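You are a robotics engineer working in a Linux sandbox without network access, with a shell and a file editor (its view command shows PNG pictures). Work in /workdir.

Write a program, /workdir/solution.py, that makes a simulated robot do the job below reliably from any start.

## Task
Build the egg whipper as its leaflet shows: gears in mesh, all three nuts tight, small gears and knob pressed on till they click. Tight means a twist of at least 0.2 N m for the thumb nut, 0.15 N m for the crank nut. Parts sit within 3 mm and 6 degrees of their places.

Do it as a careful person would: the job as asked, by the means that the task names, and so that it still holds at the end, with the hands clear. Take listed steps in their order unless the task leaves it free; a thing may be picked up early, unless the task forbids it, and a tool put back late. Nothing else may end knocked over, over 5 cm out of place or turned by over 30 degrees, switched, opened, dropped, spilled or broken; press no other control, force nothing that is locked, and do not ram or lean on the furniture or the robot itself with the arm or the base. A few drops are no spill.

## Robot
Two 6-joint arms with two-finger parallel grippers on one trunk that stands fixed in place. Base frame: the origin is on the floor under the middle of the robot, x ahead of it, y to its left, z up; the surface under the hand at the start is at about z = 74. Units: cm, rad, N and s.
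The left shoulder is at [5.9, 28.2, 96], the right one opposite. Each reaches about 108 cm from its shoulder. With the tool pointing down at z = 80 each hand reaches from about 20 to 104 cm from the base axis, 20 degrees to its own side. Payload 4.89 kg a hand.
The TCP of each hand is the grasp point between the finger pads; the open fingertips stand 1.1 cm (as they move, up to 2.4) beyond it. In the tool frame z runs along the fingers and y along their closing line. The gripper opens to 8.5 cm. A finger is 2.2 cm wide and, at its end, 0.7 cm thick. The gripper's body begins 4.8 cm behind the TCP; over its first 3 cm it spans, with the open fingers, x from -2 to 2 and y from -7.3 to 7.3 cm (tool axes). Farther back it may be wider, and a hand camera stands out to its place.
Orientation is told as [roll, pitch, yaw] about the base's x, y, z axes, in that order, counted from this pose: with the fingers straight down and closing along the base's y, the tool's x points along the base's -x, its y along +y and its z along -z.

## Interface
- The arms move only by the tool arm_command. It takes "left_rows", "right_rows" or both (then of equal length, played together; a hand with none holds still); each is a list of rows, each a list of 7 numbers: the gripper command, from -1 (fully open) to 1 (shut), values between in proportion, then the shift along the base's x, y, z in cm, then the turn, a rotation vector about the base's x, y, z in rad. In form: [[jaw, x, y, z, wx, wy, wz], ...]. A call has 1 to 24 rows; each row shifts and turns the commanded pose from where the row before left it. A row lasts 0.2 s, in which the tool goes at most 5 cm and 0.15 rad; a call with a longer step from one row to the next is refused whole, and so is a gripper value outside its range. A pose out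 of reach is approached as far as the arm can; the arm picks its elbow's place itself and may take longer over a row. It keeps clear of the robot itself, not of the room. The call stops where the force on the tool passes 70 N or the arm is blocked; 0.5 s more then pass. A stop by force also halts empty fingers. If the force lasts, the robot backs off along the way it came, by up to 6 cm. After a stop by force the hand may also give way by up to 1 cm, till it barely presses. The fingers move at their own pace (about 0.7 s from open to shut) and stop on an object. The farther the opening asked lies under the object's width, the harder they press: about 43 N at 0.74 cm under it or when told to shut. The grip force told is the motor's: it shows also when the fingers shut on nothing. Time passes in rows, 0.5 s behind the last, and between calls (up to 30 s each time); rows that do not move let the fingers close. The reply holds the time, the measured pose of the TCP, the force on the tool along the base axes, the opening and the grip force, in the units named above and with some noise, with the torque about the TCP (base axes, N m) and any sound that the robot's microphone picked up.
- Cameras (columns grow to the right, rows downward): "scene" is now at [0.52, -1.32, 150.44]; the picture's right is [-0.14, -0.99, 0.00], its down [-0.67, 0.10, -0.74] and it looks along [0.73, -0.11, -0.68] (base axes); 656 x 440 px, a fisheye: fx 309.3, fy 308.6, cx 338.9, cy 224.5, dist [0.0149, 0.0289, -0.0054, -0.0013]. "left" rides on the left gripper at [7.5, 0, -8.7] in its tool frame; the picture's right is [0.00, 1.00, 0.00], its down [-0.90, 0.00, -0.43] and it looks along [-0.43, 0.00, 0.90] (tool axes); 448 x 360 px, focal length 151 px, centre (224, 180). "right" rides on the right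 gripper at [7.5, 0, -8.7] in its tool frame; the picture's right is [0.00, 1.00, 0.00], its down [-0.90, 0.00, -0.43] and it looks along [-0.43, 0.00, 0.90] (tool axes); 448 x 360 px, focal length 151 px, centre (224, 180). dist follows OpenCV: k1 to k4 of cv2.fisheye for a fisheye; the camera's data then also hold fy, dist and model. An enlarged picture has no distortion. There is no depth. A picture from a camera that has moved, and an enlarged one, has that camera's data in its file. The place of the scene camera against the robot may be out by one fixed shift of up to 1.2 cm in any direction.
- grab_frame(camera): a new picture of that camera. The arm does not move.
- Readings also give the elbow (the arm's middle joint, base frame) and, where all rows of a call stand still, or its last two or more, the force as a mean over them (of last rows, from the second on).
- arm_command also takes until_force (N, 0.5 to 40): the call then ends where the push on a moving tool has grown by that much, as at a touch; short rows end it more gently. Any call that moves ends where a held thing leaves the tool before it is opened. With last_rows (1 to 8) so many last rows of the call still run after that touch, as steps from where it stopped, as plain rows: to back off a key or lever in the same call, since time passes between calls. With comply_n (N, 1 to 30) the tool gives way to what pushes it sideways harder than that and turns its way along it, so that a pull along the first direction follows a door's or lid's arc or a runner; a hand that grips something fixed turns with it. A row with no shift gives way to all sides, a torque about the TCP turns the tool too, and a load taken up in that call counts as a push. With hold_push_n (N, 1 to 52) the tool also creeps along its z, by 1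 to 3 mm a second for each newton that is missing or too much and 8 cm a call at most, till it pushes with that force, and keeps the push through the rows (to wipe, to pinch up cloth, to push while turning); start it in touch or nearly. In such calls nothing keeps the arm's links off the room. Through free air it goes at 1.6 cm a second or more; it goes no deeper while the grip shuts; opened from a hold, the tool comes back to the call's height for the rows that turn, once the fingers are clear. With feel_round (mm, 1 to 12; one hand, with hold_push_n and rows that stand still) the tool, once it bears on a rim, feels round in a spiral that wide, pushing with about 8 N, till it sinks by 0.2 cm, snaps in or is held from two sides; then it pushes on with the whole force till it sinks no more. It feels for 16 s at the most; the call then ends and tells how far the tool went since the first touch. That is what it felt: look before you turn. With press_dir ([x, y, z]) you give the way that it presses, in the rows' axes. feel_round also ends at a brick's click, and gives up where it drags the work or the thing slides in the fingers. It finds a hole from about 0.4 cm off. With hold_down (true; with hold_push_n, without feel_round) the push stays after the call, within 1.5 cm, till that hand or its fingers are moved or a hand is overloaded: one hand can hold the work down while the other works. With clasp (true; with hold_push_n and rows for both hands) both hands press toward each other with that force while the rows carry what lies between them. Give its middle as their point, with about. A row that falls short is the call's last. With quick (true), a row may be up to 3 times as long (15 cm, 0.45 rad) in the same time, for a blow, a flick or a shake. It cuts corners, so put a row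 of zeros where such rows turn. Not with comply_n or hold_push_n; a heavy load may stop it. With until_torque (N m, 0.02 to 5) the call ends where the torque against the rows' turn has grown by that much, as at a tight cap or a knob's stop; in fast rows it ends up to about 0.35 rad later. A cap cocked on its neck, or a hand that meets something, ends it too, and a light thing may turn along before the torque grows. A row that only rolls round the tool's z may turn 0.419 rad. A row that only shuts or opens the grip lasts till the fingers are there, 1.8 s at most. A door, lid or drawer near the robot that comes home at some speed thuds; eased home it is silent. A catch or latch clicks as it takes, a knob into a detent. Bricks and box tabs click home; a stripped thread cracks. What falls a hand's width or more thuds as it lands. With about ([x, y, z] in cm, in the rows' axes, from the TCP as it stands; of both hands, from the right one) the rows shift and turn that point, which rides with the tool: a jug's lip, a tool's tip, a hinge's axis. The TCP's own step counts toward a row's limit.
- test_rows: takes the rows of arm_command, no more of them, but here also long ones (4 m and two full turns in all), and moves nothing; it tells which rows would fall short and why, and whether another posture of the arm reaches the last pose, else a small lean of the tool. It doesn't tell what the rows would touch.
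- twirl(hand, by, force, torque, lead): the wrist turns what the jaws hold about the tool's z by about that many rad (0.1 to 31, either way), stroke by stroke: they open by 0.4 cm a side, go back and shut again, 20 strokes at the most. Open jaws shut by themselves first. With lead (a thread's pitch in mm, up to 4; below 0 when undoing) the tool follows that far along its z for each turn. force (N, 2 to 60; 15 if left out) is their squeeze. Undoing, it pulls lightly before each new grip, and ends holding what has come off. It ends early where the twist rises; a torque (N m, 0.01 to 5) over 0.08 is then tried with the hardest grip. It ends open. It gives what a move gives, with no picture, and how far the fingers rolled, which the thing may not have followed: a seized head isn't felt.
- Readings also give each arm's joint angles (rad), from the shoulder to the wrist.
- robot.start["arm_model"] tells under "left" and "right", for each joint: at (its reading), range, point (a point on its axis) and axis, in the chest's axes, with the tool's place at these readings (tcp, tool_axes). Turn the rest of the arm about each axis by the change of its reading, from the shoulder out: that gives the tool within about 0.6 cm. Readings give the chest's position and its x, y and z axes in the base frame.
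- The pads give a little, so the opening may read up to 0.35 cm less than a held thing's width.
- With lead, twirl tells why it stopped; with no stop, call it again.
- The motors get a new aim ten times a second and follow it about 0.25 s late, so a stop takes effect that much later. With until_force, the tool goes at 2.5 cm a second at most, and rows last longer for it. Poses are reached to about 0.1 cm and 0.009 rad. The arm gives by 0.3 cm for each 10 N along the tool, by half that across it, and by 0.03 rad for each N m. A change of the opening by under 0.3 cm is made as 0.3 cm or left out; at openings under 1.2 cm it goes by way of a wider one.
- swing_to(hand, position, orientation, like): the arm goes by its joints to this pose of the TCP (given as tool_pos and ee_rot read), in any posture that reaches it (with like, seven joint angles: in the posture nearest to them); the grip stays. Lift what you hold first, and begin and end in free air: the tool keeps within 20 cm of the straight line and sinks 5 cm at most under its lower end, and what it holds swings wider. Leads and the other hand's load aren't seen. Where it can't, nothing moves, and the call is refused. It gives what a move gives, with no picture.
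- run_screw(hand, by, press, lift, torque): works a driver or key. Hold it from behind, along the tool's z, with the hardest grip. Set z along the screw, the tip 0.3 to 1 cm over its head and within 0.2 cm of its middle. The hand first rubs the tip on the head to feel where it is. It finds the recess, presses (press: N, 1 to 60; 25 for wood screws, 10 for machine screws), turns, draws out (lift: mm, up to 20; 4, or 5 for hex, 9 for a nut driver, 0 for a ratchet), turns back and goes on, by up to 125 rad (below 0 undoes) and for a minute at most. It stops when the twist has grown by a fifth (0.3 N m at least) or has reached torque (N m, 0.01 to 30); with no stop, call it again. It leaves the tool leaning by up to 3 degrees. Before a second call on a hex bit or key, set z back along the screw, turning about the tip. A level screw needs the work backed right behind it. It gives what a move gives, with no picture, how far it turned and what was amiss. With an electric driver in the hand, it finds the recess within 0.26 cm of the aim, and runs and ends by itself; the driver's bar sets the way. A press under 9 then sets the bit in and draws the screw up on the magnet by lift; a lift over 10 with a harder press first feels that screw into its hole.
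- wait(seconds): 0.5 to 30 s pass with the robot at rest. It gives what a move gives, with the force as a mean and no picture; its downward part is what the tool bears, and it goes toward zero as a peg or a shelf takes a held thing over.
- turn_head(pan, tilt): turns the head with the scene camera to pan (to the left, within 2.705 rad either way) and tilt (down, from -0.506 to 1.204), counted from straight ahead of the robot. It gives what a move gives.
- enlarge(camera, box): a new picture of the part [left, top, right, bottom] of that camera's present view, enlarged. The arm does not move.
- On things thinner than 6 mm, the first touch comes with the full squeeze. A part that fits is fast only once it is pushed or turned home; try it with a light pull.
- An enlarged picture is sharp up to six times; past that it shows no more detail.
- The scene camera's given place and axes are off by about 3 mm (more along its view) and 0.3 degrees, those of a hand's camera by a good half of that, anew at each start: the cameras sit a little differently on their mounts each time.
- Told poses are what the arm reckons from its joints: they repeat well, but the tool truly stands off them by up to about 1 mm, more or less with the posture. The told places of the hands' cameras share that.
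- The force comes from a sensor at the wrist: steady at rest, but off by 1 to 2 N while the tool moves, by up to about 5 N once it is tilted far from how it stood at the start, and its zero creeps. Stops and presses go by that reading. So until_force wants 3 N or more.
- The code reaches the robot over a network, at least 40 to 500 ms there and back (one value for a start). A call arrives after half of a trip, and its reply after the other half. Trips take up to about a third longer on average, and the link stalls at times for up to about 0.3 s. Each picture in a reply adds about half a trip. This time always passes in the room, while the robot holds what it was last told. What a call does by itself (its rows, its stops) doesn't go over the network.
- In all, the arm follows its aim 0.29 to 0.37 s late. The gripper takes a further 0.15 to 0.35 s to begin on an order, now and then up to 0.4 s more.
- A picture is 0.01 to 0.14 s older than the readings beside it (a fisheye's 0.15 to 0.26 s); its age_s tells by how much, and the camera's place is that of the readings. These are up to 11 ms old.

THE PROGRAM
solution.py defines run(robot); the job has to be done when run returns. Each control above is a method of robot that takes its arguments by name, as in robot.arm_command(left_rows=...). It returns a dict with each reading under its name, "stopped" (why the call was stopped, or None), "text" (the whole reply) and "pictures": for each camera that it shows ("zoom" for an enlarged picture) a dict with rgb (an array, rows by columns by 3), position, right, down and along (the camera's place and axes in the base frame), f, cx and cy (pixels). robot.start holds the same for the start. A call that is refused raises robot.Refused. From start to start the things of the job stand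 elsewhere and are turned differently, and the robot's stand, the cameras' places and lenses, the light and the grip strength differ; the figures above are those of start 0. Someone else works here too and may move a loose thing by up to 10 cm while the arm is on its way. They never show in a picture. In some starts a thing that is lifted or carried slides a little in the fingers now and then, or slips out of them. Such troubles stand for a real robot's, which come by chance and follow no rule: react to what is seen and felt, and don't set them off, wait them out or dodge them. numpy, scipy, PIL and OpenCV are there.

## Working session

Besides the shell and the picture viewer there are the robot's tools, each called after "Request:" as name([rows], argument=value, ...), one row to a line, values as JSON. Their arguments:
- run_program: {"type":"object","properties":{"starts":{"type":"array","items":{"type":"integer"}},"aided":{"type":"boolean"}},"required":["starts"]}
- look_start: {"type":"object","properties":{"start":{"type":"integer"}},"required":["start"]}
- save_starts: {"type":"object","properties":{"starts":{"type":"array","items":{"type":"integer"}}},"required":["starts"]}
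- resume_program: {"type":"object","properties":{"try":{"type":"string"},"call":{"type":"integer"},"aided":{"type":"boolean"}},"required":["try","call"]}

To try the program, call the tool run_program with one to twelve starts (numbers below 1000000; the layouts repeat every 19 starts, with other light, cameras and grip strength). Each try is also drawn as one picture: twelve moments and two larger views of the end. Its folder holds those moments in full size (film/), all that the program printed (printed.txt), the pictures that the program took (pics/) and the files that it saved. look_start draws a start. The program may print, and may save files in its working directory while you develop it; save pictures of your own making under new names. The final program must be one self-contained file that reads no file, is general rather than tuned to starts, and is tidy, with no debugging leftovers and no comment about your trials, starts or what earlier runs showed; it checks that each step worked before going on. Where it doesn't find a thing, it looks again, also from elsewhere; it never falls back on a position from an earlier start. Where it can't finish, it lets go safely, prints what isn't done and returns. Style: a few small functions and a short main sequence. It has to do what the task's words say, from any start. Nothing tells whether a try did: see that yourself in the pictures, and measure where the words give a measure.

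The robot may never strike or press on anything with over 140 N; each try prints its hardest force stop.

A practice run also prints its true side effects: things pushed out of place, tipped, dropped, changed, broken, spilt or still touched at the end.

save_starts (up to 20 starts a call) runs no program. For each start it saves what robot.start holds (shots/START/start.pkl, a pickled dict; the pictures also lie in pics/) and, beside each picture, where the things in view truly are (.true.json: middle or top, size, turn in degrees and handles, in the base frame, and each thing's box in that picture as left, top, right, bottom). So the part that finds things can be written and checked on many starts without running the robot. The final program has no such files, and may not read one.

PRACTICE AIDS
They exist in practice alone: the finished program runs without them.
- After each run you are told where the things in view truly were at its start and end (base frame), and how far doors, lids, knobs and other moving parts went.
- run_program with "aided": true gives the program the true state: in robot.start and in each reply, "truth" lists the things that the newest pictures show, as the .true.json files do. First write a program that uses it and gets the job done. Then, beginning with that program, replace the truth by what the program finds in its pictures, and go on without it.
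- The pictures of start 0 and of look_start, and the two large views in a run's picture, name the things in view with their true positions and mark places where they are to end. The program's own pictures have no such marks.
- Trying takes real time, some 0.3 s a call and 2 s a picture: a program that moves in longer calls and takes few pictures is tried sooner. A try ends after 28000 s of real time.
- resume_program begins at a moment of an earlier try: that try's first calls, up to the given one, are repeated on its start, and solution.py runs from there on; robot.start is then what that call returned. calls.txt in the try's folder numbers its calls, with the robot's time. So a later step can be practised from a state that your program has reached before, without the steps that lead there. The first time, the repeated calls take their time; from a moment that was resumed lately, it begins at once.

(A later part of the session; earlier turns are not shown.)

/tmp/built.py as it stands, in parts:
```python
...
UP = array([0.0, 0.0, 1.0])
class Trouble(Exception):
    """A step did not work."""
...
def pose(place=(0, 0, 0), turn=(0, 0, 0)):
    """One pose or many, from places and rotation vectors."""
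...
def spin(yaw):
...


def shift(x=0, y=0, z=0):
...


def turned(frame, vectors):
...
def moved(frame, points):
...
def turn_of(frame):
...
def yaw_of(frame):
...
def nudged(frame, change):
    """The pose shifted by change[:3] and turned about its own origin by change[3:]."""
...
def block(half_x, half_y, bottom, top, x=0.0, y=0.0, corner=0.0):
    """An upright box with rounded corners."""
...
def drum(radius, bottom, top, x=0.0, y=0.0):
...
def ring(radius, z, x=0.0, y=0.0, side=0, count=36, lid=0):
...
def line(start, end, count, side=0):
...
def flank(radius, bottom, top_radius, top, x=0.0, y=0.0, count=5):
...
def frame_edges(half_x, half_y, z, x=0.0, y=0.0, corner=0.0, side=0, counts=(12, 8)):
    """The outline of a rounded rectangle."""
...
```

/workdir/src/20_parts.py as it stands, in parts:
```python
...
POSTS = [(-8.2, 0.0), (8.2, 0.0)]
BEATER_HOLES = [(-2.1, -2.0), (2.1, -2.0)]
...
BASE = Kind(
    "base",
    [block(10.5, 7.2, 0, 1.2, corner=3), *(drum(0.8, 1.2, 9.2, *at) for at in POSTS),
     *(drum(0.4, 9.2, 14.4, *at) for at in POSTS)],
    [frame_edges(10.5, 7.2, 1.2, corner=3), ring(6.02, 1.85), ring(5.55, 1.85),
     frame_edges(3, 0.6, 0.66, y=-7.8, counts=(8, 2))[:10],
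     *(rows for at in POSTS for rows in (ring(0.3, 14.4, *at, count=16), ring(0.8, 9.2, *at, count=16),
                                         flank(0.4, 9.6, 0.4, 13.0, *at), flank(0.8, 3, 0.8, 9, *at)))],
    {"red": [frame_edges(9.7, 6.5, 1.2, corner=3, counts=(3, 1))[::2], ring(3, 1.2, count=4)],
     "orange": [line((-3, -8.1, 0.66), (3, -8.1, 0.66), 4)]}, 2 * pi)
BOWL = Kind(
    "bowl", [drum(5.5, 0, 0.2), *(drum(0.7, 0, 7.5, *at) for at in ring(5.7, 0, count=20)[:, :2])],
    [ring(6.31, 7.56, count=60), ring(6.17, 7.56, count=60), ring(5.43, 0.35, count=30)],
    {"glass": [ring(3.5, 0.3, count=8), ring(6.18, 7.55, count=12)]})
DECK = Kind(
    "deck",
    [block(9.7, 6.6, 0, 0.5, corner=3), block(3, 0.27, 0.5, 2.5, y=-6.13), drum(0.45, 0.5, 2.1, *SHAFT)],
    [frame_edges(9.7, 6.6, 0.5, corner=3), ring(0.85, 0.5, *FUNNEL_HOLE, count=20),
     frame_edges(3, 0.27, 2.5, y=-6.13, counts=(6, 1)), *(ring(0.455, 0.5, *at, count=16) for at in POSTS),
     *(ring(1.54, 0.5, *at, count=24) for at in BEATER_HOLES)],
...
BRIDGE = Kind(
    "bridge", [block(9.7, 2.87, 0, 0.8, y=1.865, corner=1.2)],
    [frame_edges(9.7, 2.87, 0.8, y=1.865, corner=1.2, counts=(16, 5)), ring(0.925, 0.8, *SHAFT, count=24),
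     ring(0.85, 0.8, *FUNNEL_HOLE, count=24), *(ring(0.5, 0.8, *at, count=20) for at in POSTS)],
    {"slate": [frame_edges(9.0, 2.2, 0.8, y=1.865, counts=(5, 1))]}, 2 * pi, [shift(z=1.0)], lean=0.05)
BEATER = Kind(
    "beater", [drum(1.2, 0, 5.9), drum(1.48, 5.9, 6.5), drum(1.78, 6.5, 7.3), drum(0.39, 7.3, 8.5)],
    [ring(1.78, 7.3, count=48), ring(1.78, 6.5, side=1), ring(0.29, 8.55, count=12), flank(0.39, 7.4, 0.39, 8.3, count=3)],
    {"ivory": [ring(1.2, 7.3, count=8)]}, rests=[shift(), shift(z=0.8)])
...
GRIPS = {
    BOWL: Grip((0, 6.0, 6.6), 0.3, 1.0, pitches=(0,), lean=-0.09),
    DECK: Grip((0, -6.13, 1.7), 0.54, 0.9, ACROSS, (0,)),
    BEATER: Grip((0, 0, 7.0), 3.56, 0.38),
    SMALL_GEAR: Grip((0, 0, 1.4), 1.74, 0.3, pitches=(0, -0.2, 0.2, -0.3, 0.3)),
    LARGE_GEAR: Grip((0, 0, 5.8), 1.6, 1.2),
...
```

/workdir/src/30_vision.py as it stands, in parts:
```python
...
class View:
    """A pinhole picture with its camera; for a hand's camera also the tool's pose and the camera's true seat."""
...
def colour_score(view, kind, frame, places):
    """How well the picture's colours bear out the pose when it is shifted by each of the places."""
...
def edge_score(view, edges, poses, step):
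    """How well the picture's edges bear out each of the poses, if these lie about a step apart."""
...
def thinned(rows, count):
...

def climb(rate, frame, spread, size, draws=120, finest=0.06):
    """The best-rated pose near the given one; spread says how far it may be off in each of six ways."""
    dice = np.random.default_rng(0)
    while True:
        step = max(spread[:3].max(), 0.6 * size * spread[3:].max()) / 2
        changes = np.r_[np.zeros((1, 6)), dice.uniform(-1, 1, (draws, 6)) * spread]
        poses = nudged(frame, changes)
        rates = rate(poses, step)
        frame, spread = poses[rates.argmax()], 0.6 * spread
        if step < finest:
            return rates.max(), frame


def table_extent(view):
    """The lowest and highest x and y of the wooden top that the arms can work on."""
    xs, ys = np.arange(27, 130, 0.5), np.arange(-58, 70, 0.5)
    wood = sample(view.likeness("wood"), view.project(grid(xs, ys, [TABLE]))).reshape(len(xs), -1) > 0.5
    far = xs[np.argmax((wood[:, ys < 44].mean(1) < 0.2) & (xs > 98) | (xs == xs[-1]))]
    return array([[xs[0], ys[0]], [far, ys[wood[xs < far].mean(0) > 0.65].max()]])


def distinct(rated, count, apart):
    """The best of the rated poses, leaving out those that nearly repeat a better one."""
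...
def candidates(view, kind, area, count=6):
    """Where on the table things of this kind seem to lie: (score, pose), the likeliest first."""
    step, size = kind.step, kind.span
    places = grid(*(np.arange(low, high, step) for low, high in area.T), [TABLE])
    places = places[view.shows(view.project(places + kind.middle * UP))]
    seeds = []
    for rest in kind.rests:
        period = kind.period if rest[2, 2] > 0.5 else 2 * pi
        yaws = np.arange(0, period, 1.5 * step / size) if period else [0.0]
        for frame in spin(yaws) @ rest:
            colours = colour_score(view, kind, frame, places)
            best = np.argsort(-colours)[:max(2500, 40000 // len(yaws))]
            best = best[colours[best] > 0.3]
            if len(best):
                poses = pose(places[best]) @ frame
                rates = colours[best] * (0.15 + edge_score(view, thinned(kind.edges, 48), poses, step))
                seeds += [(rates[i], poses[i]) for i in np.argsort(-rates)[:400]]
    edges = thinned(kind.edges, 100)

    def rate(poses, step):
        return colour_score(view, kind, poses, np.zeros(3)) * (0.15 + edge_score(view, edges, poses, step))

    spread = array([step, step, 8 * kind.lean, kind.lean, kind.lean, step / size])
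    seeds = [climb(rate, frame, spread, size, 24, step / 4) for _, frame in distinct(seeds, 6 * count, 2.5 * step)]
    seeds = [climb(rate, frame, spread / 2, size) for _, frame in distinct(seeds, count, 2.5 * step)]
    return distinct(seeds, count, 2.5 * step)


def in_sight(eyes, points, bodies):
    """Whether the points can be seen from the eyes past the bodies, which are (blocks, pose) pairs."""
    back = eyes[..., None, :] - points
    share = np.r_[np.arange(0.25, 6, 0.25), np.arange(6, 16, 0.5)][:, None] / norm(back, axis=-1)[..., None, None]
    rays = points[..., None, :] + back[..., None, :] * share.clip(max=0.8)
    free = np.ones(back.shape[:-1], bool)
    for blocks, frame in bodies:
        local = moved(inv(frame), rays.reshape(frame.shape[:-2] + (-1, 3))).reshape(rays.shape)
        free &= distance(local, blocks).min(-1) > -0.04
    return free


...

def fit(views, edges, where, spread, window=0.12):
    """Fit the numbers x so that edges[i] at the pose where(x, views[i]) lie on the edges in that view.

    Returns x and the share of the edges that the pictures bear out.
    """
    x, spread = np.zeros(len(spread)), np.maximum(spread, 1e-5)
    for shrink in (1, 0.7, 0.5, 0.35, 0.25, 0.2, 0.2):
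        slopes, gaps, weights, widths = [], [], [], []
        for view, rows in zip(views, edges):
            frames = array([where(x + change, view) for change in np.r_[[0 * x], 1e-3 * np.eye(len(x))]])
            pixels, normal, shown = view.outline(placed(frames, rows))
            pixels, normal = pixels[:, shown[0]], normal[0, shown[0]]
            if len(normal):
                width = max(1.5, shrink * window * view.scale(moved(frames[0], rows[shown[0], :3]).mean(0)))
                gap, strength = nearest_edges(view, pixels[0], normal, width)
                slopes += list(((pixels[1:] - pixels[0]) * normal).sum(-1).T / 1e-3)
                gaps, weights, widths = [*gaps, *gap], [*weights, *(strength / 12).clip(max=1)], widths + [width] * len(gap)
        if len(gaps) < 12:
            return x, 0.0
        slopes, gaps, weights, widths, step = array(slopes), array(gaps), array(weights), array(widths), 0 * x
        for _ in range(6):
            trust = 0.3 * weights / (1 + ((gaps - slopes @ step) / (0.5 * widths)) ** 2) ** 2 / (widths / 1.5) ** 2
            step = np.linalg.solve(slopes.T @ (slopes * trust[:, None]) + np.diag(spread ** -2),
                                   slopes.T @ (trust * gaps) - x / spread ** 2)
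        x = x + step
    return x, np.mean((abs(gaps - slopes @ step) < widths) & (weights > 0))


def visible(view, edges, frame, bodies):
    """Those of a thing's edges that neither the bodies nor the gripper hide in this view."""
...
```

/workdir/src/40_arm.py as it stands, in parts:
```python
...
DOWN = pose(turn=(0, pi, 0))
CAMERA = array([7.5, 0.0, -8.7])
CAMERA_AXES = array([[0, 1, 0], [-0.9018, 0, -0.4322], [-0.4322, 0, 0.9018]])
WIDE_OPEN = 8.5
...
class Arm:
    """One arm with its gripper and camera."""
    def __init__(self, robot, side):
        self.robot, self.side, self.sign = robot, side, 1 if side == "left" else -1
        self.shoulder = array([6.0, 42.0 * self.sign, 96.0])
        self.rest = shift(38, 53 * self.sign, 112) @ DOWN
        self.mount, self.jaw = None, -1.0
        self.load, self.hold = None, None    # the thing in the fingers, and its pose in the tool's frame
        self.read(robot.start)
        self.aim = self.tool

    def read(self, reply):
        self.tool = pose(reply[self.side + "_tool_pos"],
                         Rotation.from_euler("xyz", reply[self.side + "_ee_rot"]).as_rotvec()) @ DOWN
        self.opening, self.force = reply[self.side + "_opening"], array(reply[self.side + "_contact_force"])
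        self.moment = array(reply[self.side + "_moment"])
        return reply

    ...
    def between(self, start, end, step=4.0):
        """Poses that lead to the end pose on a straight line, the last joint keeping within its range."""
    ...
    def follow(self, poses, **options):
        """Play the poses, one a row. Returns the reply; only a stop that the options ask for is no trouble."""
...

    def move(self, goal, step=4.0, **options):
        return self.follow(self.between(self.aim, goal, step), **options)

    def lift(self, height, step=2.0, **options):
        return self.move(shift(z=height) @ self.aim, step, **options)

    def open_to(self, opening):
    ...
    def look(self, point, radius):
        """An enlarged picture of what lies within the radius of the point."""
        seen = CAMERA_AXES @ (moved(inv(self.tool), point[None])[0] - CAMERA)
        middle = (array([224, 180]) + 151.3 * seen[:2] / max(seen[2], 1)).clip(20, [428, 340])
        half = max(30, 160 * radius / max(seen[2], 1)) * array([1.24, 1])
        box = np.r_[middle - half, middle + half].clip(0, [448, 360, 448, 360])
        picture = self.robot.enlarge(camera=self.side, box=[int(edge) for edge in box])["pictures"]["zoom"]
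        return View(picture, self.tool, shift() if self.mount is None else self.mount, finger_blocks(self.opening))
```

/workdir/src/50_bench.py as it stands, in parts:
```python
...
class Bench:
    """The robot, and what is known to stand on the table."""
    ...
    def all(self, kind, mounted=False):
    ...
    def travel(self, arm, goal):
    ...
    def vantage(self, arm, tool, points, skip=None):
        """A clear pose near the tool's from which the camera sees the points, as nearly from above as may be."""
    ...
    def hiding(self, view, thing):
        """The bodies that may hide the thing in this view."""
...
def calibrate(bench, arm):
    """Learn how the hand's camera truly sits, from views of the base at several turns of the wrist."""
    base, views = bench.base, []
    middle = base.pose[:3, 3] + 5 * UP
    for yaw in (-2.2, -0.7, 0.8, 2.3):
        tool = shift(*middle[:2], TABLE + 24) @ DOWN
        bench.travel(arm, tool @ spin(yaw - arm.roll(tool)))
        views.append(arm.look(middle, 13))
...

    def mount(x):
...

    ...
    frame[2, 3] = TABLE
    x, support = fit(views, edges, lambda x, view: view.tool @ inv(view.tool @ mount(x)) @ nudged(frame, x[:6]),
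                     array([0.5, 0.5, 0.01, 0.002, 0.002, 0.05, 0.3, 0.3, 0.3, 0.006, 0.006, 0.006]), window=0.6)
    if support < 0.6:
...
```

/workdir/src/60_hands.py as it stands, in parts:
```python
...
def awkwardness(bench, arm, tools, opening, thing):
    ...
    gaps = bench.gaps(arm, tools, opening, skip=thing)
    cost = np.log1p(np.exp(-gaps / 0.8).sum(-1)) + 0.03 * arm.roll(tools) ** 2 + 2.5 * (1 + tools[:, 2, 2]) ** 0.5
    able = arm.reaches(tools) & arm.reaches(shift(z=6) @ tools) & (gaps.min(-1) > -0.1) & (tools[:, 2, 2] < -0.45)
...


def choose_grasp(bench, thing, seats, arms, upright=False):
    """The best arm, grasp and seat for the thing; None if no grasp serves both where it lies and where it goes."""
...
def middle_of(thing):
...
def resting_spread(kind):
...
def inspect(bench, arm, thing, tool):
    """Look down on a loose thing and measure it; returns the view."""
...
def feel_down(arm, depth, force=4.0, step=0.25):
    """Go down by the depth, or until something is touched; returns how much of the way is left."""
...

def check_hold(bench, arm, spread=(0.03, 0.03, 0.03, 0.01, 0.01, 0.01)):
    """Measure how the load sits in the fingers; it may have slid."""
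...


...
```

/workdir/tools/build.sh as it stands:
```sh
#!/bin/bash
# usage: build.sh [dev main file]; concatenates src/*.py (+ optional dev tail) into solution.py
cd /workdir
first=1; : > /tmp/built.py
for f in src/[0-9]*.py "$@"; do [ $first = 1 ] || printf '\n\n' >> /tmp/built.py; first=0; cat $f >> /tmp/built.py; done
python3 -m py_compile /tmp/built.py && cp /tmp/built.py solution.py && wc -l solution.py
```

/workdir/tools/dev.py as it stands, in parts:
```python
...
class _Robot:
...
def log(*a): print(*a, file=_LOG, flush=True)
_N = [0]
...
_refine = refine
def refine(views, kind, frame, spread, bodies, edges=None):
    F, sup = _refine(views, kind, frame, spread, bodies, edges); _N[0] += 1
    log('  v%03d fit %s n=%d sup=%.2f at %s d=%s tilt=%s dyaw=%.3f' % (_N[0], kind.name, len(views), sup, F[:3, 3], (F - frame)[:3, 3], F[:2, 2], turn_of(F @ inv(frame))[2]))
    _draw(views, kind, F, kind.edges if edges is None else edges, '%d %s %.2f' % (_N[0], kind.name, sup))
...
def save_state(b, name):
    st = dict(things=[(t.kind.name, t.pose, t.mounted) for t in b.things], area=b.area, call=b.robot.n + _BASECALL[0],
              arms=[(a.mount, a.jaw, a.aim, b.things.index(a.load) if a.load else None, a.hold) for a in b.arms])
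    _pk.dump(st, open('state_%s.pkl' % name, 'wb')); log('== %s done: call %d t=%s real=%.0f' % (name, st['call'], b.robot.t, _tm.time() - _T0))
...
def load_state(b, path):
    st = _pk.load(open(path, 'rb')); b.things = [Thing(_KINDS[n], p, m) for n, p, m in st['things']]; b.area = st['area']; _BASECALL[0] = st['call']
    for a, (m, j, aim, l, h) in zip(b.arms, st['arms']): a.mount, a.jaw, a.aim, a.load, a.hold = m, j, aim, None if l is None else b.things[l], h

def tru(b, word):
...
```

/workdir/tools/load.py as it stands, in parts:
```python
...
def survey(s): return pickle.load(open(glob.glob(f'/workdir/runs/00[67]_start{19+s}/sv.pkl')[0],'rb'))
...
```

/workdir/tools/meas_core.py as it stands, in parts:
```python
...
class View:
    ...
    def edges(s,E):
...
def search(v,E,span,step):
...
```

View /tmp/a.png

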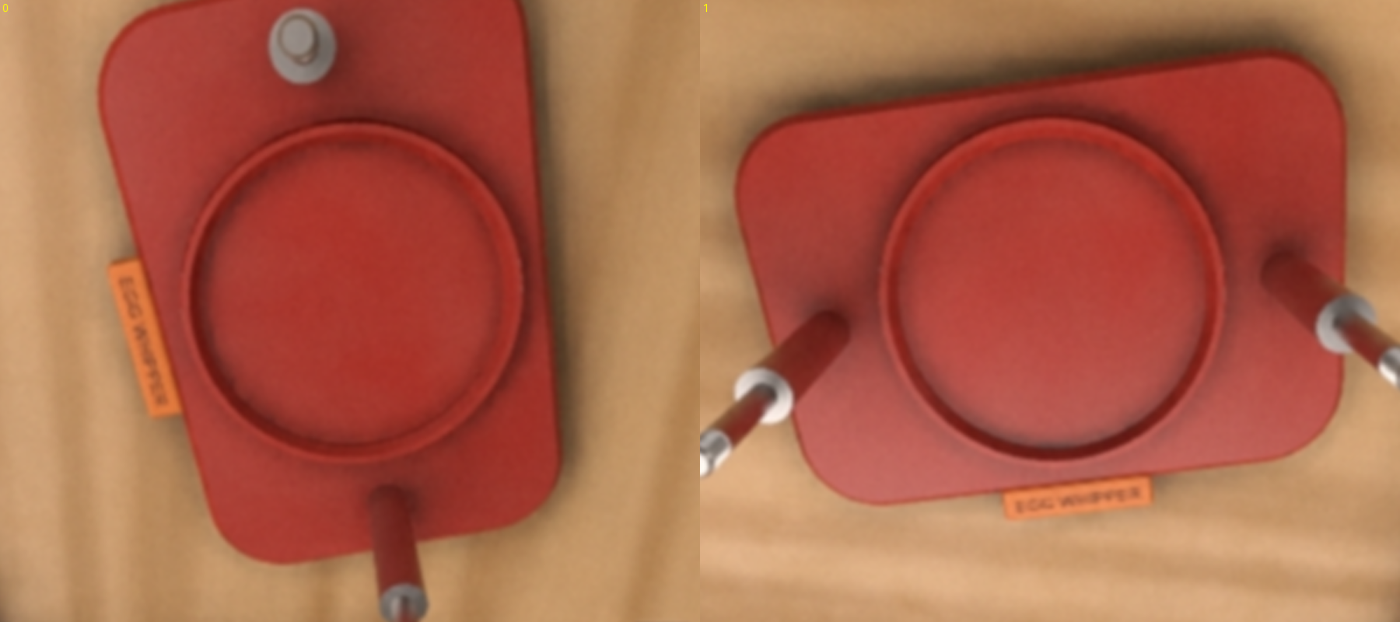

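View /tmp/b.png

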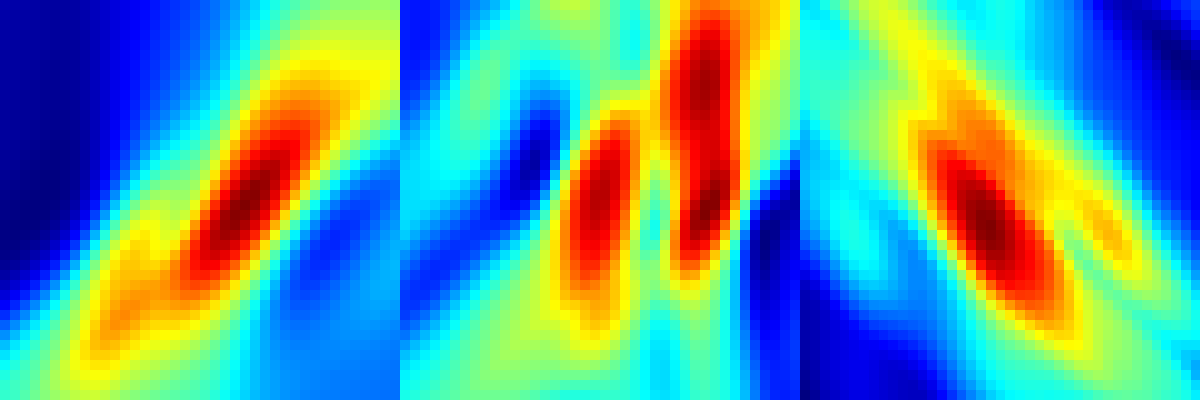

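```bash
cd /workdir
python3 - <<'EOF'
def sub(p,*pairs):
    s=open(p).read()
    for a,b in pairs:
        assert s.count(a)==1,(p,a,s.count(a)); s=s.replace(a,b)
    open(p,'w').write(s)
sub('src/20_parts.py',
 ("[block(10.5, 7.2, 0, 1.2, corner=3), *(drum(0.8, 1.2, 9.2, *at)","[block(10.5, 7.2, 0, 1.6, corner=3), *(drum(0.8, 1.6, 9.2, *at)"),
 ("[frame_edges(10.5, 7.2, 1.2, corner=3), ring(6.02, 1.85), ring(5.55, 1.85),\n     frame_edges(3, 0.6, 0.66, y=-7.8, counts=(8, 2))[:10],","[frame_edges(10.52, 7.22, 1.32, corner=3), ring(6.06, 2.28), ring(5.79, 2.28),\n     frame_edges(3, 0.6, 1.38, y=-7.82, counts=(8, 2))[:10],"),
 ("flank(0.4, 9.6, 0.4, 13.0, *at)","flank(0.4, 9.6, 0.4, 12.8, *at)"),
 ("[frame_edges(9.7, 6.5, 1.2, corner=3, counts=(3, 1))[::2], ring(3, 1.2, count=4)]","[frame_edges(9.7, 6.5, 1.6, corner=3, counts=(3, 1))[::2], ring(3, 1.6, count=4)]"),
 ("line((-3, -8.1, 0.66), (3, -8.1, 0.66), 4)","line((-3, -8.0, 1.38), (3, -8.0, 1.38), 4)"),
 ("ring(6.31, 7.56, count=60), ring(6.17, 7.56, count=60)","ring(6.31, 7.66, count=60), ring(6.17, 7.66, count=60)"))
s=open('src/30_vision.py').read()
s=s[:s.index("def refine(")]+'''def refine(views, kind, frame, spread, bodies, search=None, axes=shift()):
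    """A thing's exact pose, and how well the views bear it out.

    The given pose is trusted to the spread, which counts along and about the axes; the edges
    are looked for as far off as the search.
    """
    def at(x):
        return nudged(frame, turned(axes, x.reshape(-1, 3)).reshape(x.shape))

    def seen(there):
        return [visible(view, kind.edges, there, bodies + [(kind.blocks, there)]) for view in views]

    def rate(xs, step):
        return sum(edge_score(view, thinned(some, 150), at(xs), step) for view, some in zip(views, rows) if len(some))

    rows, spread = seen(frame), array(spread, float)
    if not any(len(some) for some in rows):
        return frame, 0.0
    _, x = climb(rate, spread if search is None else array(search, float), kind.span, 200, 0.03)
    x, support = fit(views, seen(at(x)), lambda x, view: at(x), x, spread)
    return at(x), support
'''
open('src/30_vision.py','w').write(s)
sub('src/30_vision.py',
 (s[s.index("def climb("):s.index("def table_extent(")],'''def climb(rate, spread, size, draws=120, finest=0.06):
    """The best-rated small change of a pose, with its rating; spread says how far to look in each of six ways."""
    dice, change = np.random.default_rng(0), np.zeros(6)
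    while True:
        step = max(spread[:3].max(), 0.6 * size * spread[3:].max()) / 2
        changes = change + np.r_[np.zeros((1, 6)), dice.uniform(-1, 1, (draws, 6)) * spread]
        rates = rate(changes, step)
        change, spread = changes[rates.argmax()], 0.6 * spread
        if step < finest:
            return rates.max(), change


'''),
 (s[s.index("    edges = thinned(kind.edges, 100)"):s.index("def in_sight(")],'''    edges = thinned(kind.edges, 100)

    def improved(frame, spread, *effort):
        def rate(changes, step):
            poses = nudged(frame, changes)
            return colour_score(view, kind, poses, np.zeros(3)) * (0.15 + edge_score(view, edges, poses, step))

        score, change = climb(rate, spread, size, *effort)
        return score, nudged(frame, change)

    spread = array([step, step, 8 * kind.lean, kind.lean, kind.lean, step / size])
    seeds = [improved(frame, spread, 24, step / 4) for _, frame in distinct(seeds, 6 * count, 2.5 * step)]
    return distinct([improved(frame, spread / 2) for _, frame in distinct(seeds, count, 2.5 * step)], count, 2.5 * step)


'''),
 ("def fit(views, edges, where, spread, window=0.12):","def fit(views, edges, where, x, spread, window=0.08):"),
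 ("    x, spread = np.zeros(len(spread)), np.maximum(spread, 1e-5)\n    for shrink in (1, 0.7, 0.5, 0.35, 0.25, 0.2, 0.2):","    spread = np.maximum(spread, 1e-5)\n    for shrink in (1, 0.7, 0.5, 0.4, 0.3, 0.3):"),
 ("** 2) ** 2 / (widths / 1.5) ** 2","** 2) ** 2 * 1.5 / widths"))
sub('src/40_arm.py',
 ("CAMERA = array([7.5, 0.0, -8.7])\nCAMERA_AXES = array([[0, 1, 0], [-0.9018, 0, -0.4322], [-0.4322, 0, 0.9018]])","CAMERA = array([7.5, 0.0, -8.66])\nCAMERA_SEAT = pose(CAMERA, (0, -0.4447, 0)) @ spin(pi / 2)"),
 ("        self.read(robot.start)\n","        self.drift = shift()                 # from the pose in the readings to the steadier one in the pictures\n        self.read(robot.start)\n"),
 ('''        self.tool = pose(reply[self.side + "_tool_pos"],
                         Rotation.from_euler("xyz", reply[self.side + "_ee_rot"]).as_rotvec()) @ DOWN
''','''        turn = Rotation.from_euler("xyz", reply[self.side + "_ee_rot"]).as_rotvec()
        self.tool = self.drift @ pose(reply[self.side + "_tool_pos"], turn) @ DOWN
'''),
 ("seen = CAMERA_AXES @ (moved(inv(self.tool), point[None])[0] - CAMERA)","seen = moved(inv(self.tool @ CAMERA_SEAT), point[None])[0]"),
 ('''        return View(picture, self.tool,''','''        axes = Rotation.from_matrix(np.c_[picture["right"], picture["down"], picture["along"]])
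        tool = pose(picture["position"], axes.as_rotvec()) @ inv(CAMERA_SEAT)
        self.drift = pose((tool - self.tool)[:3, 3]) @ self.drift
        self.aim = self.tool = tool
        return View(picture, tool,'''),
 ("    def move(self, goal","    def slide(self, way, step=2.0, **options):\n        count = int(1 + norm(way) / step)\n        return self.follow(pose(np.outer(np.arange(1, count + 1) / count, way)) @ self.aim, **options)\n\n    def move(self, goal"),
 ("return self.move(shift(z=height) @ self.aim, step, **options)","return self.slide(height * UP, step, **options)"))
sub('src/50_bench.py',("nudged(frame, x[:6]),\n                     array(","nudged(frame, x[:6]), np.zeros(12),\n                     array("),("window=0.6","window=0.4"))
s=open('src/60_hands.py').read()
s=s[:s.index("def check_hold(")]+'''def check_hold(bench, arm, spread=(0.02, 0.02, 0.02, 0.005, 0.01, 0.005)):
    """Measure how the load sits in the fingers; it may have slid."""
    thing, kind = arm.load, arm.load.kind
    if abs(arm.opening - GRIPS[kind].width + 0.1) > 0.35:
        raise Trouble(f"the {kind.name} is not in the fingers")
    thing.pose = arm.tool @ arm.hold
    view = arm.look(middle_of(thing), kind.span + 1.0)
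    before = arm.tool @ arm.hold
    thing.pose, support = refine([view], kind, before, spread, [], np.maximum(spread, (0.15, 0.1, 0.15, 0, 0, 0)), arm.tool)
    if support < 0.65:
        thing.pose, support = refine([view], kind, before, (0.6, 0.3, 0.8, 0.05, 0.25, 0.1), [], axes=arm.tool)
    if support < 0.5:
        raise Trouble(f"the {kind.name} has shifted in the fingers")
    arm.hold = inv(arm.tool) @ thing.pose


def pick(bench, thing, seats, upright=False):
    """Take the thing up so that it can go to one of the seats; returns the arm and that seat."""
    kind, grip = thing.kind, GRIPS[thing.kind]
    arm, tool, _ = choose_grasp(bench, thing, seats, bench.arms, upright)
    arm.jaw = 1 - 2 * min(grip.width + 1.4, WIDE_OPEN) / WIDE_OPEN
    first = inspect(bench, arm, thing, tool)
    arm, tool, seat = choose_grasp(bench, thing, seats, [arm], upright)
    bench.travel(arm, shift(z=grip.below + 2.5) @ tool)
    view = arm.look(middle_of(thing), kind.span + 0.7)
    hold = inv(tool) @ thing.pose
    thing.pose, support = refine([first, view], kind, thing.pose, resting_spread(kind) / 2, bench.hiding(view, thing))
    if support < 0.55:
        raise Trouble(f"the {kind.name} has moved")
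    arm.move(shift(z=grip.below + 1.5) @ thing.pose @ inv(hold))
    if feel_down(arm, grip.below + 1.5, 5.0, 0.4) > 0.2:
        raise Trouble(f"the fingers met something beside the {kind.name}")
    arm.open_to(0)
    arm.load, arm.hold = thing, inv(arm.tool) @ thing.pose
    check_hold(bench, arm, (0.04, 0.15, 0.06, 0.015, 0.01, 0.03))
    arm.lift(3.0, 0.7)
    return arm, seat


def sight(bench, arm, host, tool, points):
    """Measure a mounted part from above the points, which are given in its frame."""
    kind, points = host.kind, moved(host.pose, points)
    bench.travel(arm, bench.vantage(arm, tool, points))
    views = [arm.look(moved(host.pose, kind.edges[:, :3]).mean(0), kind.span + 0.5)]
    if kind.span > 4:
        views.append(arm.look(points.mean(0), norm(points - points.mean(0), axis=1).max() + 1.5))
    frame, support = refine(views, kind, host.pose, (0.3, 0.3, 0.03, 0.002, 0.002, 0.03), bench.hiding(views[0], host))
    change = frame @ inv(host.pose)
    for thing in bench.things:
        if thing is host or thing.mounted and kind in (BASE, DECK, BRIDGE):
            thing.pose = change @ thing.pose


def line_up(bench, arm, goal):
    """Bring the load to the goal, by what the camera sees of it."""
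    for attempt in range(5):
        check_hold(bench, arm)
        way, turn = (goal - arm.load.pose)[:3, 3], norm(turn_of(goal @ inv(arm.load.pose)))
        if turn > 0.005 * (1 + attempt) ** 2:
            target = goal @ inv(arm.hold)
        elif norm(way[:2]) > 0.025:
            target = pose(way) @ arm.aim
        else:
            return
        arm.follow(np.r_[arm.between(arm.aim, shift(z=0.3) @ target), [target]])
'''
s=s.replace("2.5 * (1 + tools[:, 2, 2]) ** 0.5","2.5 * abs(1 + tools[:, 2, 2]) ** 0.5")
open('src/60_hands.py','w').write(s)
sub('tools/dev.py',("def refine(views, kind, frame, spread, bodies, edges=None):\n    F, sup = _refine(views, kind, frame, spread, bodies, edges); _N[0] += 1","def refine(views, kind, frame, spread, bodies, search=None, axes=shift()):\n    F, sup = _refine(views, kind, frame, spread, bodies, search, axes); _N[0] += 1; edges = None"),
 ("(F - frame)[:3, 3], F[:2, 2]","(F - frame)[:3, 3] @ axes[:3, :3], F[:2, 2]"),
 ("(a.mount, a.jaw, a.aim, b.things","(a.mount, a.jaw, (a.aim, a.drift), b.things"),
 ("a.mount, a.jaw, a.aim, a.load, a.hold = m, j, aim,","a.mount, a.jaw, (a.aim, a.drift), a.load, a.hold = m, j, aim,"))
EOF
cat > /tmp/a.py <<'EOF'
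exec(open('/workdir/tools/load.py').read())
print(CAMERA_SEAT[:3,:3].T)
EOF
python3 /tmp/a.py
cat > tools/m2.py <<'EOF'
def put(bench, arm, host, seat, entry, points, force=6, step=0.3, off=(0,0)):
    thing=arm.load
    local = inv(host.pose) @ seat
    goal = lambda h: shift(*off,h) @ host.pose @ local
    sight(bench, arm, host, goal(entry) @ inv(arm.hold), points)
    bench.travel(arm, goal(entry+.9) @ inv(arm.hold))
    line_up(bench, arm, goal(entry+.7))
    feel_down(arm, entry+.7+.8, force, step)
    left=lambda: ((arm.tool@arm.hold)-goal(0))[:3,3]
    log('left',left())
    if left()[2]>.25:
        arm.follow([arm.aim]*2, hold_push_n=8, feel_round=3, press_dir=[0,0,-1]); log(bench.robot.last['text'].split('\n')[-1]); log('left',left())
    return left()[2]
def release(bench, arm):
    thing=arm.load
    thing.pose=arm.tool@arm.hold
    arm.open_to(GRIPS[thing.kind].width+1.0); arm.load=None; thing.mounted=True
    arm.lift(4)
    v=arm.look(middle_of(thing),thing.kind.span+1)
    thing.pose,_=refine([v],thing.kind,thing.pose,(.2,.2,.2,.03,.03,.03),bench.hiding(v,thing))
    log('in base',(inv(bench.base.pose)@thing.pose)[:3,3]); tru(bench, thing.kind.name)
ALL=spin(np.arange(24)*pi/12)
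TOPS=[ring(0.35,14.4,*at,count=6)[:,:3] for at in POSTS]
def run(robot):
    bench=Bench(_Robot(robot))
    survey(bench)
    for arm in bench.arms:
        calibrate(bench,arm); log('mount',moved(arm.mount,CAMERA[None])-CAMERA,turn_of(arm.mount)*1000,bench.base.pose[:3,3],yaw_of(bench.base.pose))
    save_state(bench,'cal')
    base=bench.base
    arm,seat=pick(bench,bench.all(BOWL)[0],base.pose@shift(z=1.6)@ALL); put(bench,arm,base,seat,12.8,ring(6,2.2,count=12)[:,:3]); release(bench,arm)
    save_state(bench,'bowl')
    arm,seat=pick(bench,bench.all(DECK)[0],base.pose@shift(z=9.2)[None]); put(bench,arm,base,seat,5.2,np.vstack(TOPS)); release(bench,arm)
    save_state(bench,'deck')
    deck=bench.all(DECK,True)[0]; deck.pose=base.pose@shift(z=9.2)
    for at in BEATER_HOLES:
        arm,seat=pick(bench,bench.all(BEATER)[0],deck.pose@shift(*at,-5.95)@ALL); put(bench,arm,deck,seat,6.5,ring(1.6,.5,*at,count=8)[:,:3]); release(bench,arm)
    save_state(bench,'beaters')
EOF
tools/build.sh tools/dev.py tools/m2.py
```

```text
[[ 0.     1.     0.   ]
 [-0.903  0.    -0.43 ]
 [-0.43   0.     0.903]]
1113 solution.py
```

Request:
run_program(starts=[0], aided=true)

```text
start 0: the program ran to its end; ended at 241 s after 145 calls; force stops 0; side effects: none; picture: runs/013_start0/film.png
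truly, at the start (base frame, cm): whipper base middle [50.4, -4.7, 81.2], turned 104.0 degrees; whipper bowl middle [57.3, -26.9, 77.8], turned -71.0 degrees; gear deck middle [47.9, 19.6, 76.2], turned -4.0 degrees; bridge plate middle [70.0, 17.7, 75.8], turned -100.0 degrees; beater middle [85.7, -41.4, 78.2], turned 165.0 degrees; beater middle [63.9, -39.7, 78.2], turned 174.0 degrees; large gear middle [71.4, -10.2, 78.5], turned 31.0 degrees; spacer sleeve middle [60.8, 35.2, 75.3], turned -49.0 degrees; spacer sleeve middle [45.0, 30.0, 75.3], turned -47.0 degrees; crank arm middle [71.3, 0.9, 75.2], turned -61.0 degrees; funnel middle [95.5, -29.4, 77.3], turned -68.0 degrees; yolk strainer middle [82.7, -34.4, 74.9], turned 80.0 degrees; small gear middle [38.3, -26.9, 74.8], turned -76.0 degrees; small gear middle [42.5, -35.1, 74.8], turned 21.0 degrees; thumb nut middle [79.0, 27.4, 74.8], turned -52.0 degrees; thumb nut middle [42.3, 40.8, 74.8], turned 52.0 degrees
truly, at the end (base frame, cm): whipper base middle [50.4, -4.7, 81.2], turned 104.0 degrees; whipper bowl middle [50.0, -4.7, 79.4], turned 138.0 degrees; gear deck middle [49.8, -4.9, 84.5], turned 103.0 degrees; bridge plate middle [70.0, 17.7, 75.8], turned -100.0 degrees; beater middle [52.2, -6.5, 81.6], turned -147.0 degrees; beater middle [51.3, -2.4, 81.6], turned -151.0 degrees; large gear middle [71.4, -10.2, 78.5], turned 31.0 degrees; spacer sleeve middle [60.8, 35.2, 75.3], turned -49.0 degrees; spacer sleeve middle [45.0, 30.0, 75.3], turned -47.0 degrees; crank arm middle [71.3, 0.9, 75.2], turned -61.0 degrees; yolk strainer middle [82.7, -34.4, 74.9], turned 80.0 degrees; small gear middle [38.3, -26.9, 74.8], turned -76.0 degrees; small gear middle [42.5, -35.1, 74.8],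 turned 21.0 degrees; thumb nut middle [79.0, 27.4, 74.8], turned -52.0 degrees; thumb nut middle [42.3, 40.8, 74.8], turned 52.0 degrees; crank nut middle [89.1, 22.6, 74.8], turned -126.0 degrees
```

```bash
cd /workdir && cat runs/013_start0/log.txt | cut -c1-260
```

```text
  v001 fit base n=4 sup=0.71 at [49.895 -4.828 73.972] d=[ 0.069 -0.124 -0.028] tilt=[ 0.001 -0.001] dyaw=0.002
mount [[ 0.134 -0.02  -0.253]] [-0.186  1.262  0.308] [49.85  -4.796 74.   ] 1.8068328339034117
  v002 fit base n=4 sup=0.65 at [49.877 -4.609 74.162] d=[0.121 0.125 0.162] tilt=[0.    0.001] dyaw=0.001
mount [[ 0.137 -0.014 -0.19 ]] [1.793 1.793 0.029] [49.938 -4.746 74.   ] 1.8097817405031782
== cal done: call 27 t=69.6 real=71
  v003 fit bowl n=1 sup=0.98 at [ 57.436 -26.927  74.028] d=[-0.021  0.002  0.028] tilt=[-0. -0.] dyaw=-0.000
  v004 fit bowl n=2 sup=0.74 at [ 57.437 -26.929  74.029] d=[ 0.001 -0.002  0.001] tilt=[-0.001 -0.   ] dyaw=-0.000
  #34 arm_c {'until_force': 5.0} z=82.01 F=[0.2 0.1 0.7] M=[-0.03  0.01  0.  ] open=1.71  
  v005 fit bowl n=1 sup=0.81 at [ 57.601 -26.957  73.976] d=[0.001 0.125 0.029] tilt=[-0.006 -0.   ] dyaw=0.000
  v006 fit base n=2 sup=0.96 at [49.975 -4.768 74.004] d=[ 0.037 -0.023  0.004] tilt=[-0.001  0.   ] dyaw=-0.001
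  v007 fit bowl n=1 sup=0.67 at [49.964 -4.758 89.3  ] d=[-0.001 -0.     0.002] tilt=[ 0.001 -0.001] dyaw=0.000
  v008 fit bowl n=1 sup=0.63 at [49.99  -4.845 89.053] d=[-0.001  0.003  0.004] tilt=[-0.004 -0.001] dyaw=0.000
  v009 fit bowl n=1 sup=0.94 at [49.89  -4.832 88.96 ] d=[-0.011  0.112  0.087] tilt=[ 0.01  -0.001] dyaw=0.000
  v010 fit bowl n=1 sup=0.91 at [49.91  -4.71  89.136] d=[-0.    -0.002 -0.002] tilt=[ 0.009 -0.001] dyaw=-0.000
  v011 fit bowl n=1 sup=0.92 at [50.027 -4.796 89.097] d=[-0. -0.  0.] tilt=[ 0.009 -0.002] dyaw=0.000
  v012 fit bowl n=1 sup=0.90 at [49.92  -4.79  89.138] d=[-0.001 -0.002 -0.003] tilt=[ 0.009 -0.001] dyaw=-0.000
  #53 arm_c {'until_force': 6} z=89.97 F=[-0.1  0.  -1.3] M=[0.02 0.03 0.  ] open=0.39  
  #54 arm_c {'until_force': 6} z=83.72 F=[ 0.1  0.9 -1.4] M=[-0.1   0.04 -0.01] open=0.39 stopped in row 23 (right hand): the force on the tool changed by as much as was asked; the commanded pose now lies on the row's line, as far along as the tool g 
left [-0.002  0.074  0.034]
  v013 fit bowl n=1 sup=0.98 at [50.038 -4.688 75.669] d=[0.068 0.007 0.031] tilt=[-0.005 -0.002] dyaw=-0.000
in base [ 0.063 -0.083  1.665]
   TRUE whipper bowl W [ 0.057 -0.047  5.396] yaw 138.0 tilt 0 [75.6, 83.1]
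== bowl done: call 57 t=118.0 real=115
  v014 fit deck n=1 sup=0.99 at [47.982 19.443 74.942] d=[ 0.009 -0.07  -0.287] tilt=[-0.047  0.088] dyaw=0.016
  v015 fit deck n=2 sup=0.99 at [47.984 19.462 74.975] d=[0.002 0.019 0.033] tilt=[-0.045  0.091] dyaw=-0.002
  #65 arm_c {'until_force': 5.0} z=78.63 F=[-0.2 -0.3  0.6] M=[ 0.05 -0.04  0.02] open=1.99  
  v016 fit deck n=1 sup=0.99 at [47.99  19.478 74.934] d=[ 0.002  0.005 -0.031] tilt=[-0.048  0.09 ] dyaw=-0.002
  v017 fit base n=2 sup=0.87 at [49.843 -4.821 74.01 ] d=[-0.132 -0.053  0.006] tilt=[-0.001  0.   ] dyaw=-0.002
  v018 fit deck n=1 sup=0.30 at [49.916 -4.798 89.279] d=[-0.001  0.002  0.   ] tilt=[-0.004  0.004] dyaw=0.001
  v019 fit deck n=1 sup=0.90 at [49.841 -4.882 88.185] d=[0.049 0.106 1.094] tilt=[0.053 0.016] dyaw=-0.004
  v020 fit deck n=1 sup=0.89 at [49.784 -4.848 89.128] d=[ 0.001 -0.006  0.011] tilt=[ 0.002 -0.002] dyaw=0.000
  v021 fit deck n=1 sup=0.89 at [49.789 -4.85  89.158] d=[ 0.002 -0.004  0.01 ] tilt=[ 0.    -0.003] dyaw=0.000
  v022 fit deck n=1 sup=0.88 at [49.911 -4.854 89.019] d=[ 0.001 -0.002  0.008] tilt=[-0.001 -0.003] dyaw=0.000
  v023 fit deck n=1 sup=0.90 at [49.817 -4.731 89.146] d=[ 0.001 -0.005  0.008] tilt=[-0.005 -0.003] dyaw=0.000
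  #83 arm_c {'until_force': 6} z=87.77 F=[ 1.  -1.   0.9] M=[0.21 0.06 0.02] open=0.59 stopped in row 23 (left hand): the force on the tool changed by as much as was asked; the commanded pose now lies on the row's line, as far along as the tool go 
left [-0.011 -0.031 -0.087]
  v024 fit deck n=1 sup=0.94 at [49.807 -4.861 83.196] d=[-0.011 -0.012  0.074] tilt=[0.005 0.001] dyaw=0.002
in base [-0.037  0.032  9.186]
   TRUE gear deck W [-0.074  0.046 10.49 ] yaw 104.0 tilt 0 [83.2, 85.7]
== deck done: call 86 t=158.7 real=149
  v025 fit beater n=1 sup=0.92 at [ 85.9   -41.408  73.957] d=[-0.012 -0.008 -0.043] tilt=[ 0. -0.] dyaw=0.000
  v026 fit beater n=2 sup=0.96 at [ 85.905 -41.403  73.989] d=[0.005 0.005 0.032] tilt=[ 0. -0.] dyaw=0.000
  #94 arm_c {'until_force': 5.0} z=82.84 F=[-0.4  0.5  0.4] M=[-0.09 -0.08 -0.01] open=5.01  
  v027 fit beater n=1 sup=0.78 at [ 85.901 -41.463  73.972] d=[-0.005 -0.053  0.006] tilt=[-0.001 -0.013] dyaw=-0.000
  v028 fit deck n=2 sup=0.94 at [49.917 -4.839 83.211] d=[ 0.088 -0.021  0.001] tilt=[-0.001  0.   ] dyaw=0.006
  v029 fit beater n=1 sup=0.81 at [52.321 -6.455 84.674] d=[0.001 0.001 0.003] tilt=[0.001 0.003] dyaw=-0.000
  v030 fit beater n=1 sup=0.84 at [52.412 -6.409 84.455] d=[-0.     0.001  0.001] tilt=[0.002 0.004] dyaw=-0.000
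  v031 fit beater n=1 sup=0.81 at [52.331 -6.398 84.586] d=[-0.001  0.001 -0.002] tilt=[0.002 0.003] dyaw=0.000
  v032 fit beater n=1 sup=0.78 at [52.429 -6.37  84.364] d=[-0.  0.  0.] tilt=[0.002 0.003] dyaw=-0.000
  v033 fit beater n=1 sup=0.79 at [52.349 -6.376 84.484] d=[0.    0.001 0.001] tilt=[0.003 0.004] dyaw=-0.000
  #112 arm_c {'until_force': 6} z=86.19 F=[0.  0.4 0.7] M=[-0.08  0.04 -0.01] open=3.47  
  #113 arm_c {'until_force': 6} z=86.19 F=[0.6 0.4 0.7] M=[-0.06  0.04 -0.02] open=3.47 stopped in row 3 (right hand): the force on the tool changed by as much as was asked; the commanded pose now lies on the row's line, as far along as the tool go 
left [-0.066  0.01   0.059]
  v034 fit beater n=1 sup=0.93 at [52.295 -6.431 77.246] d=[-0.009 -0.04  -0.078] tilt=[0.004 0.006] dyaw=0.000
in base [-2.111 -1.92   3.231]
   TRUE beater W [-2.061 -1.84   7.585] yaw -147.0 tilt 0 [77.3, 85.8]
   TRUE beater W [-37.191  -5.219   4.156] yaw 174.0 tilt 0 [74.0, 82.5]
  v035 fit beater n=1 sup=0.97 at [ 64.11  -39.691  73.931] d=[-0.014  0.003 -0.069] tilt=[ 0. -0.] dyaw=0.000
  v036 fit beater n=2 sup=0.94 at [ 64.104 -39.681  73.935] d=[-0.006  0.01   0.003] tilt=[ 0. -0.] dyaw=0.000
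  #123 arm_c {'until_force': 5.0} z=82.81 F=[-0.2  0.6  0.2] M=[-0.07 -0.05  0.01] open=4.96  
  v037 fit beater n=1 sup=0.86 at [ 64.121 -39.703  73.923] d=[-0.002  0.025  0.023] tilt=[-0.     0.002] dyaw=-0.000
  v038 fit deck n=2 sup=0.96 at [49.946 -4.828 83.212] d=[0.028 0.011 0.002] tilt=[-0.001  0.   ] dyaw=-0.003
  v039 fit beater n=1 sup=0.79 at [51.427 -2.319 84.665] d=[0.001 0.    0.003] tilt=[ 0.    -0.001] dyaw=-0.000
  v040 fit beater n=1 sup=0.85 at [51.411 -2.247 84.453] d=[ 0.001 -0.     0.002] tilt=[ 0.001 -0.001] dyaw=-0.000
  v041 fit beater n=1 sup=0.83 at [51.407 -2.359 84.442] d=[0.001 0.    0.001] tilt=[ 0. -0.] dyaw=-0.000
  v042 fit beater n=1 sup=0.83 at [51.431 -2.276 84.531] d=[ 0.001 -0.     0.002] tilt=[0.001 0.   ] dyaw=-0.000
  v043 fit beater n=1 sup=0.81 at [51.315 -2.35  84.409] d=[ 0.001 -0.     0.001] tilt=[0.001 0.   ] dyaw=-0.000
  #141 arm_c {'until_force': 6} z=86.15 F=[0.3 0.7 0.6] M=[-0.04  0.02  0.  ] open=3.56  
  #142 arm_c {'until_force': 6} z=86.15 F=[0.4 0.4 0.8] M=[-0.03  0.01  0.  ] open=3.56 stopped in row 3 (right hand): the force on the tool changed by as much as was asked; the commanded pose now lies on the row's line, as far along as the tool go 
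left [ 0.014  0.026 -0.025]
  v044 fit beater n=1 sup=0.78 at [51.429 -2.291 77.214] d=[ 0.015 -0.002 -0.025] tilt=[ 0.002 -0.001] dyaw=0.000
in base [ 2.117 -2.035  3.2  ]
   TRUE beater W [-2.157 -1.793  7.584] yaw -147.0 tilt 0 [77.3, 85.8]
   TRUE beater W [ 2.04  -1.889  7.587] yaw -151.0 tilt 0 [77.3, 85.8]
== beaters done: call 145 t=240.5 real=225
```

```bash
cd /workdir && cat > tools/m3.py <<'EOF'
def run(robot):
    bench=Bench(_Robot(robot))
    load_state(bench,'/workdir/runs/013_start0/state_cal.pkl')
    base=bench.base; arm=bench.arms[1]; R=bench.robot; dice=np.random.default_rng(1)
    def err(goal):
        arm.look(arm.tool[:3,3],1); return (goal-arm.tool)[:3,3]
    for trial in range(12):
        goal=shift(*(array([55,-5,105])+dice.uniform(-5,5,3)))@spin(dice.uniform(-1,1.5))@DOWN
        mode=trial%3
        arm.follow(np.r_[arm.between(arm.aim,shift(z=1)@goal),[shift(z=.6)@goal,shift(z=.3)@goal,goal]])
        out=[err(goal)]; rot=[norm(turn_of(goal@inv(arm.tool)))]
        for k in range(4):
            w=out[-1]*[1,1,0]*(k<2); step=(.3,.15,.6)[mode]
            arm.follow([pose(w-UP*step*j)@arm.aim for j in (1,2,3)])
            goal=shift(z=-3*step)@goal; out.append(err(goal)); rot.append(norm(turn_of(goal@inv(arm.tool))))
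        log(mode,*[np.round(o,2) for o in out],np.round(array(rot)*1000))
EOF
tools/build.sh tools/dev.py tools/m3.py
```

```text
1091 solution.py
```

Request:
resume_program(try="runs/013_start0", call=27)

```text
start 0: the program ran to its end; ended at 191 s after 121 calls; force stops 0; side effects: none; picture: runs/014_start0/film.png
truly, at the start (base frame, cm): whipper base middle [50.4, -4.7, 81.2], turned 104.0 degrees; whipper bowl middle [57.3, -26.9, 77.8], turned -71.0 degrees; gear deck middle [47.9, 19.6, 76.2], turned -4.0 degrees; bridge plate middle [70.0, 17.7, 75.8], turned -100.0 degrees; beater middle [85.7, -41.4, 78.2], turned 165.0 degrees; beater middle [63.9, -39.7, 78.2], turned 174.0 degrees; large gear middle [71.4, -10.2, 78.5], turned 31.0 degrees; spacer sleeve middle [60.8, 35.2, 75.3], turned -49.0 degrees; spacer sleeve middle [45.0, 30.0, 75.3], turned -47.0 degrees; crank arm middle [71.3, 0.9, 75.2], turned -61.0 degrees; funnel middle [95.5, -29.4, 77.3], turned -68.0 degrees; yolk strainer middle [82.7, -34.4, 74.9], turned 80.0 degrees; small gear middle [38.3, -26.9, 74.8], turned -76.0 degrees; small gear middle [42.5, -35.1, 74.8], turned 21.0 degrees; thumb nut middle [79.0, 27.4, 74.8], turned -52.0 degrees; thumb nut middle [42.3, 40.8, 74.8], turned 52.0 degrees
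truly, at the end (base frame, cm): whipper base middle [50.4, -4.7, 81.2], turned 104.0 degrees; whipper bowl middle [57.3, -26.9, 77.8], turned -71.0 degrees; gear deck middle [47.9, 19.6, 76.2], turned -4.0 degrees; bridge plate middle [70.0, 17.7, 75.8], turned -100.0 degrees; beater middle [85.7, -41.4, 78.2], turned 165.0 degrees; beater middle [63.9, -39.7, 78.2], turned 174.0 degrees; large gear middle [71.4, -10.2, 78.5], turned 31.0 degrees; spacer sleeve middle [60.8, 35.2, 75.3], turned -49.0 degrees; spacer sleeve middle [45.0, 30.0, 75.3], turned -47.0 degrees; crank arm middle [71.3, 0.9, 75.2], turned -61.0 degrees; funnel middle [95.5, -29.4, 77.3], turned -68.0 degrees; yolk strainer middle [82.7, -34.4, 74.9], turned 80.0 degrees; small gear middle [38.3, -26.9, 74.8], turned -76.0 degrees; small gear middle [42.5, -35.1, 74.8], turned 21.0 degrees; thumb nut middle [79.0, 27.4, 74.8], turned -52.0 degrees; thumb nut middle [42.3, 40.8, 74.8], turned 52.0 degrees
```

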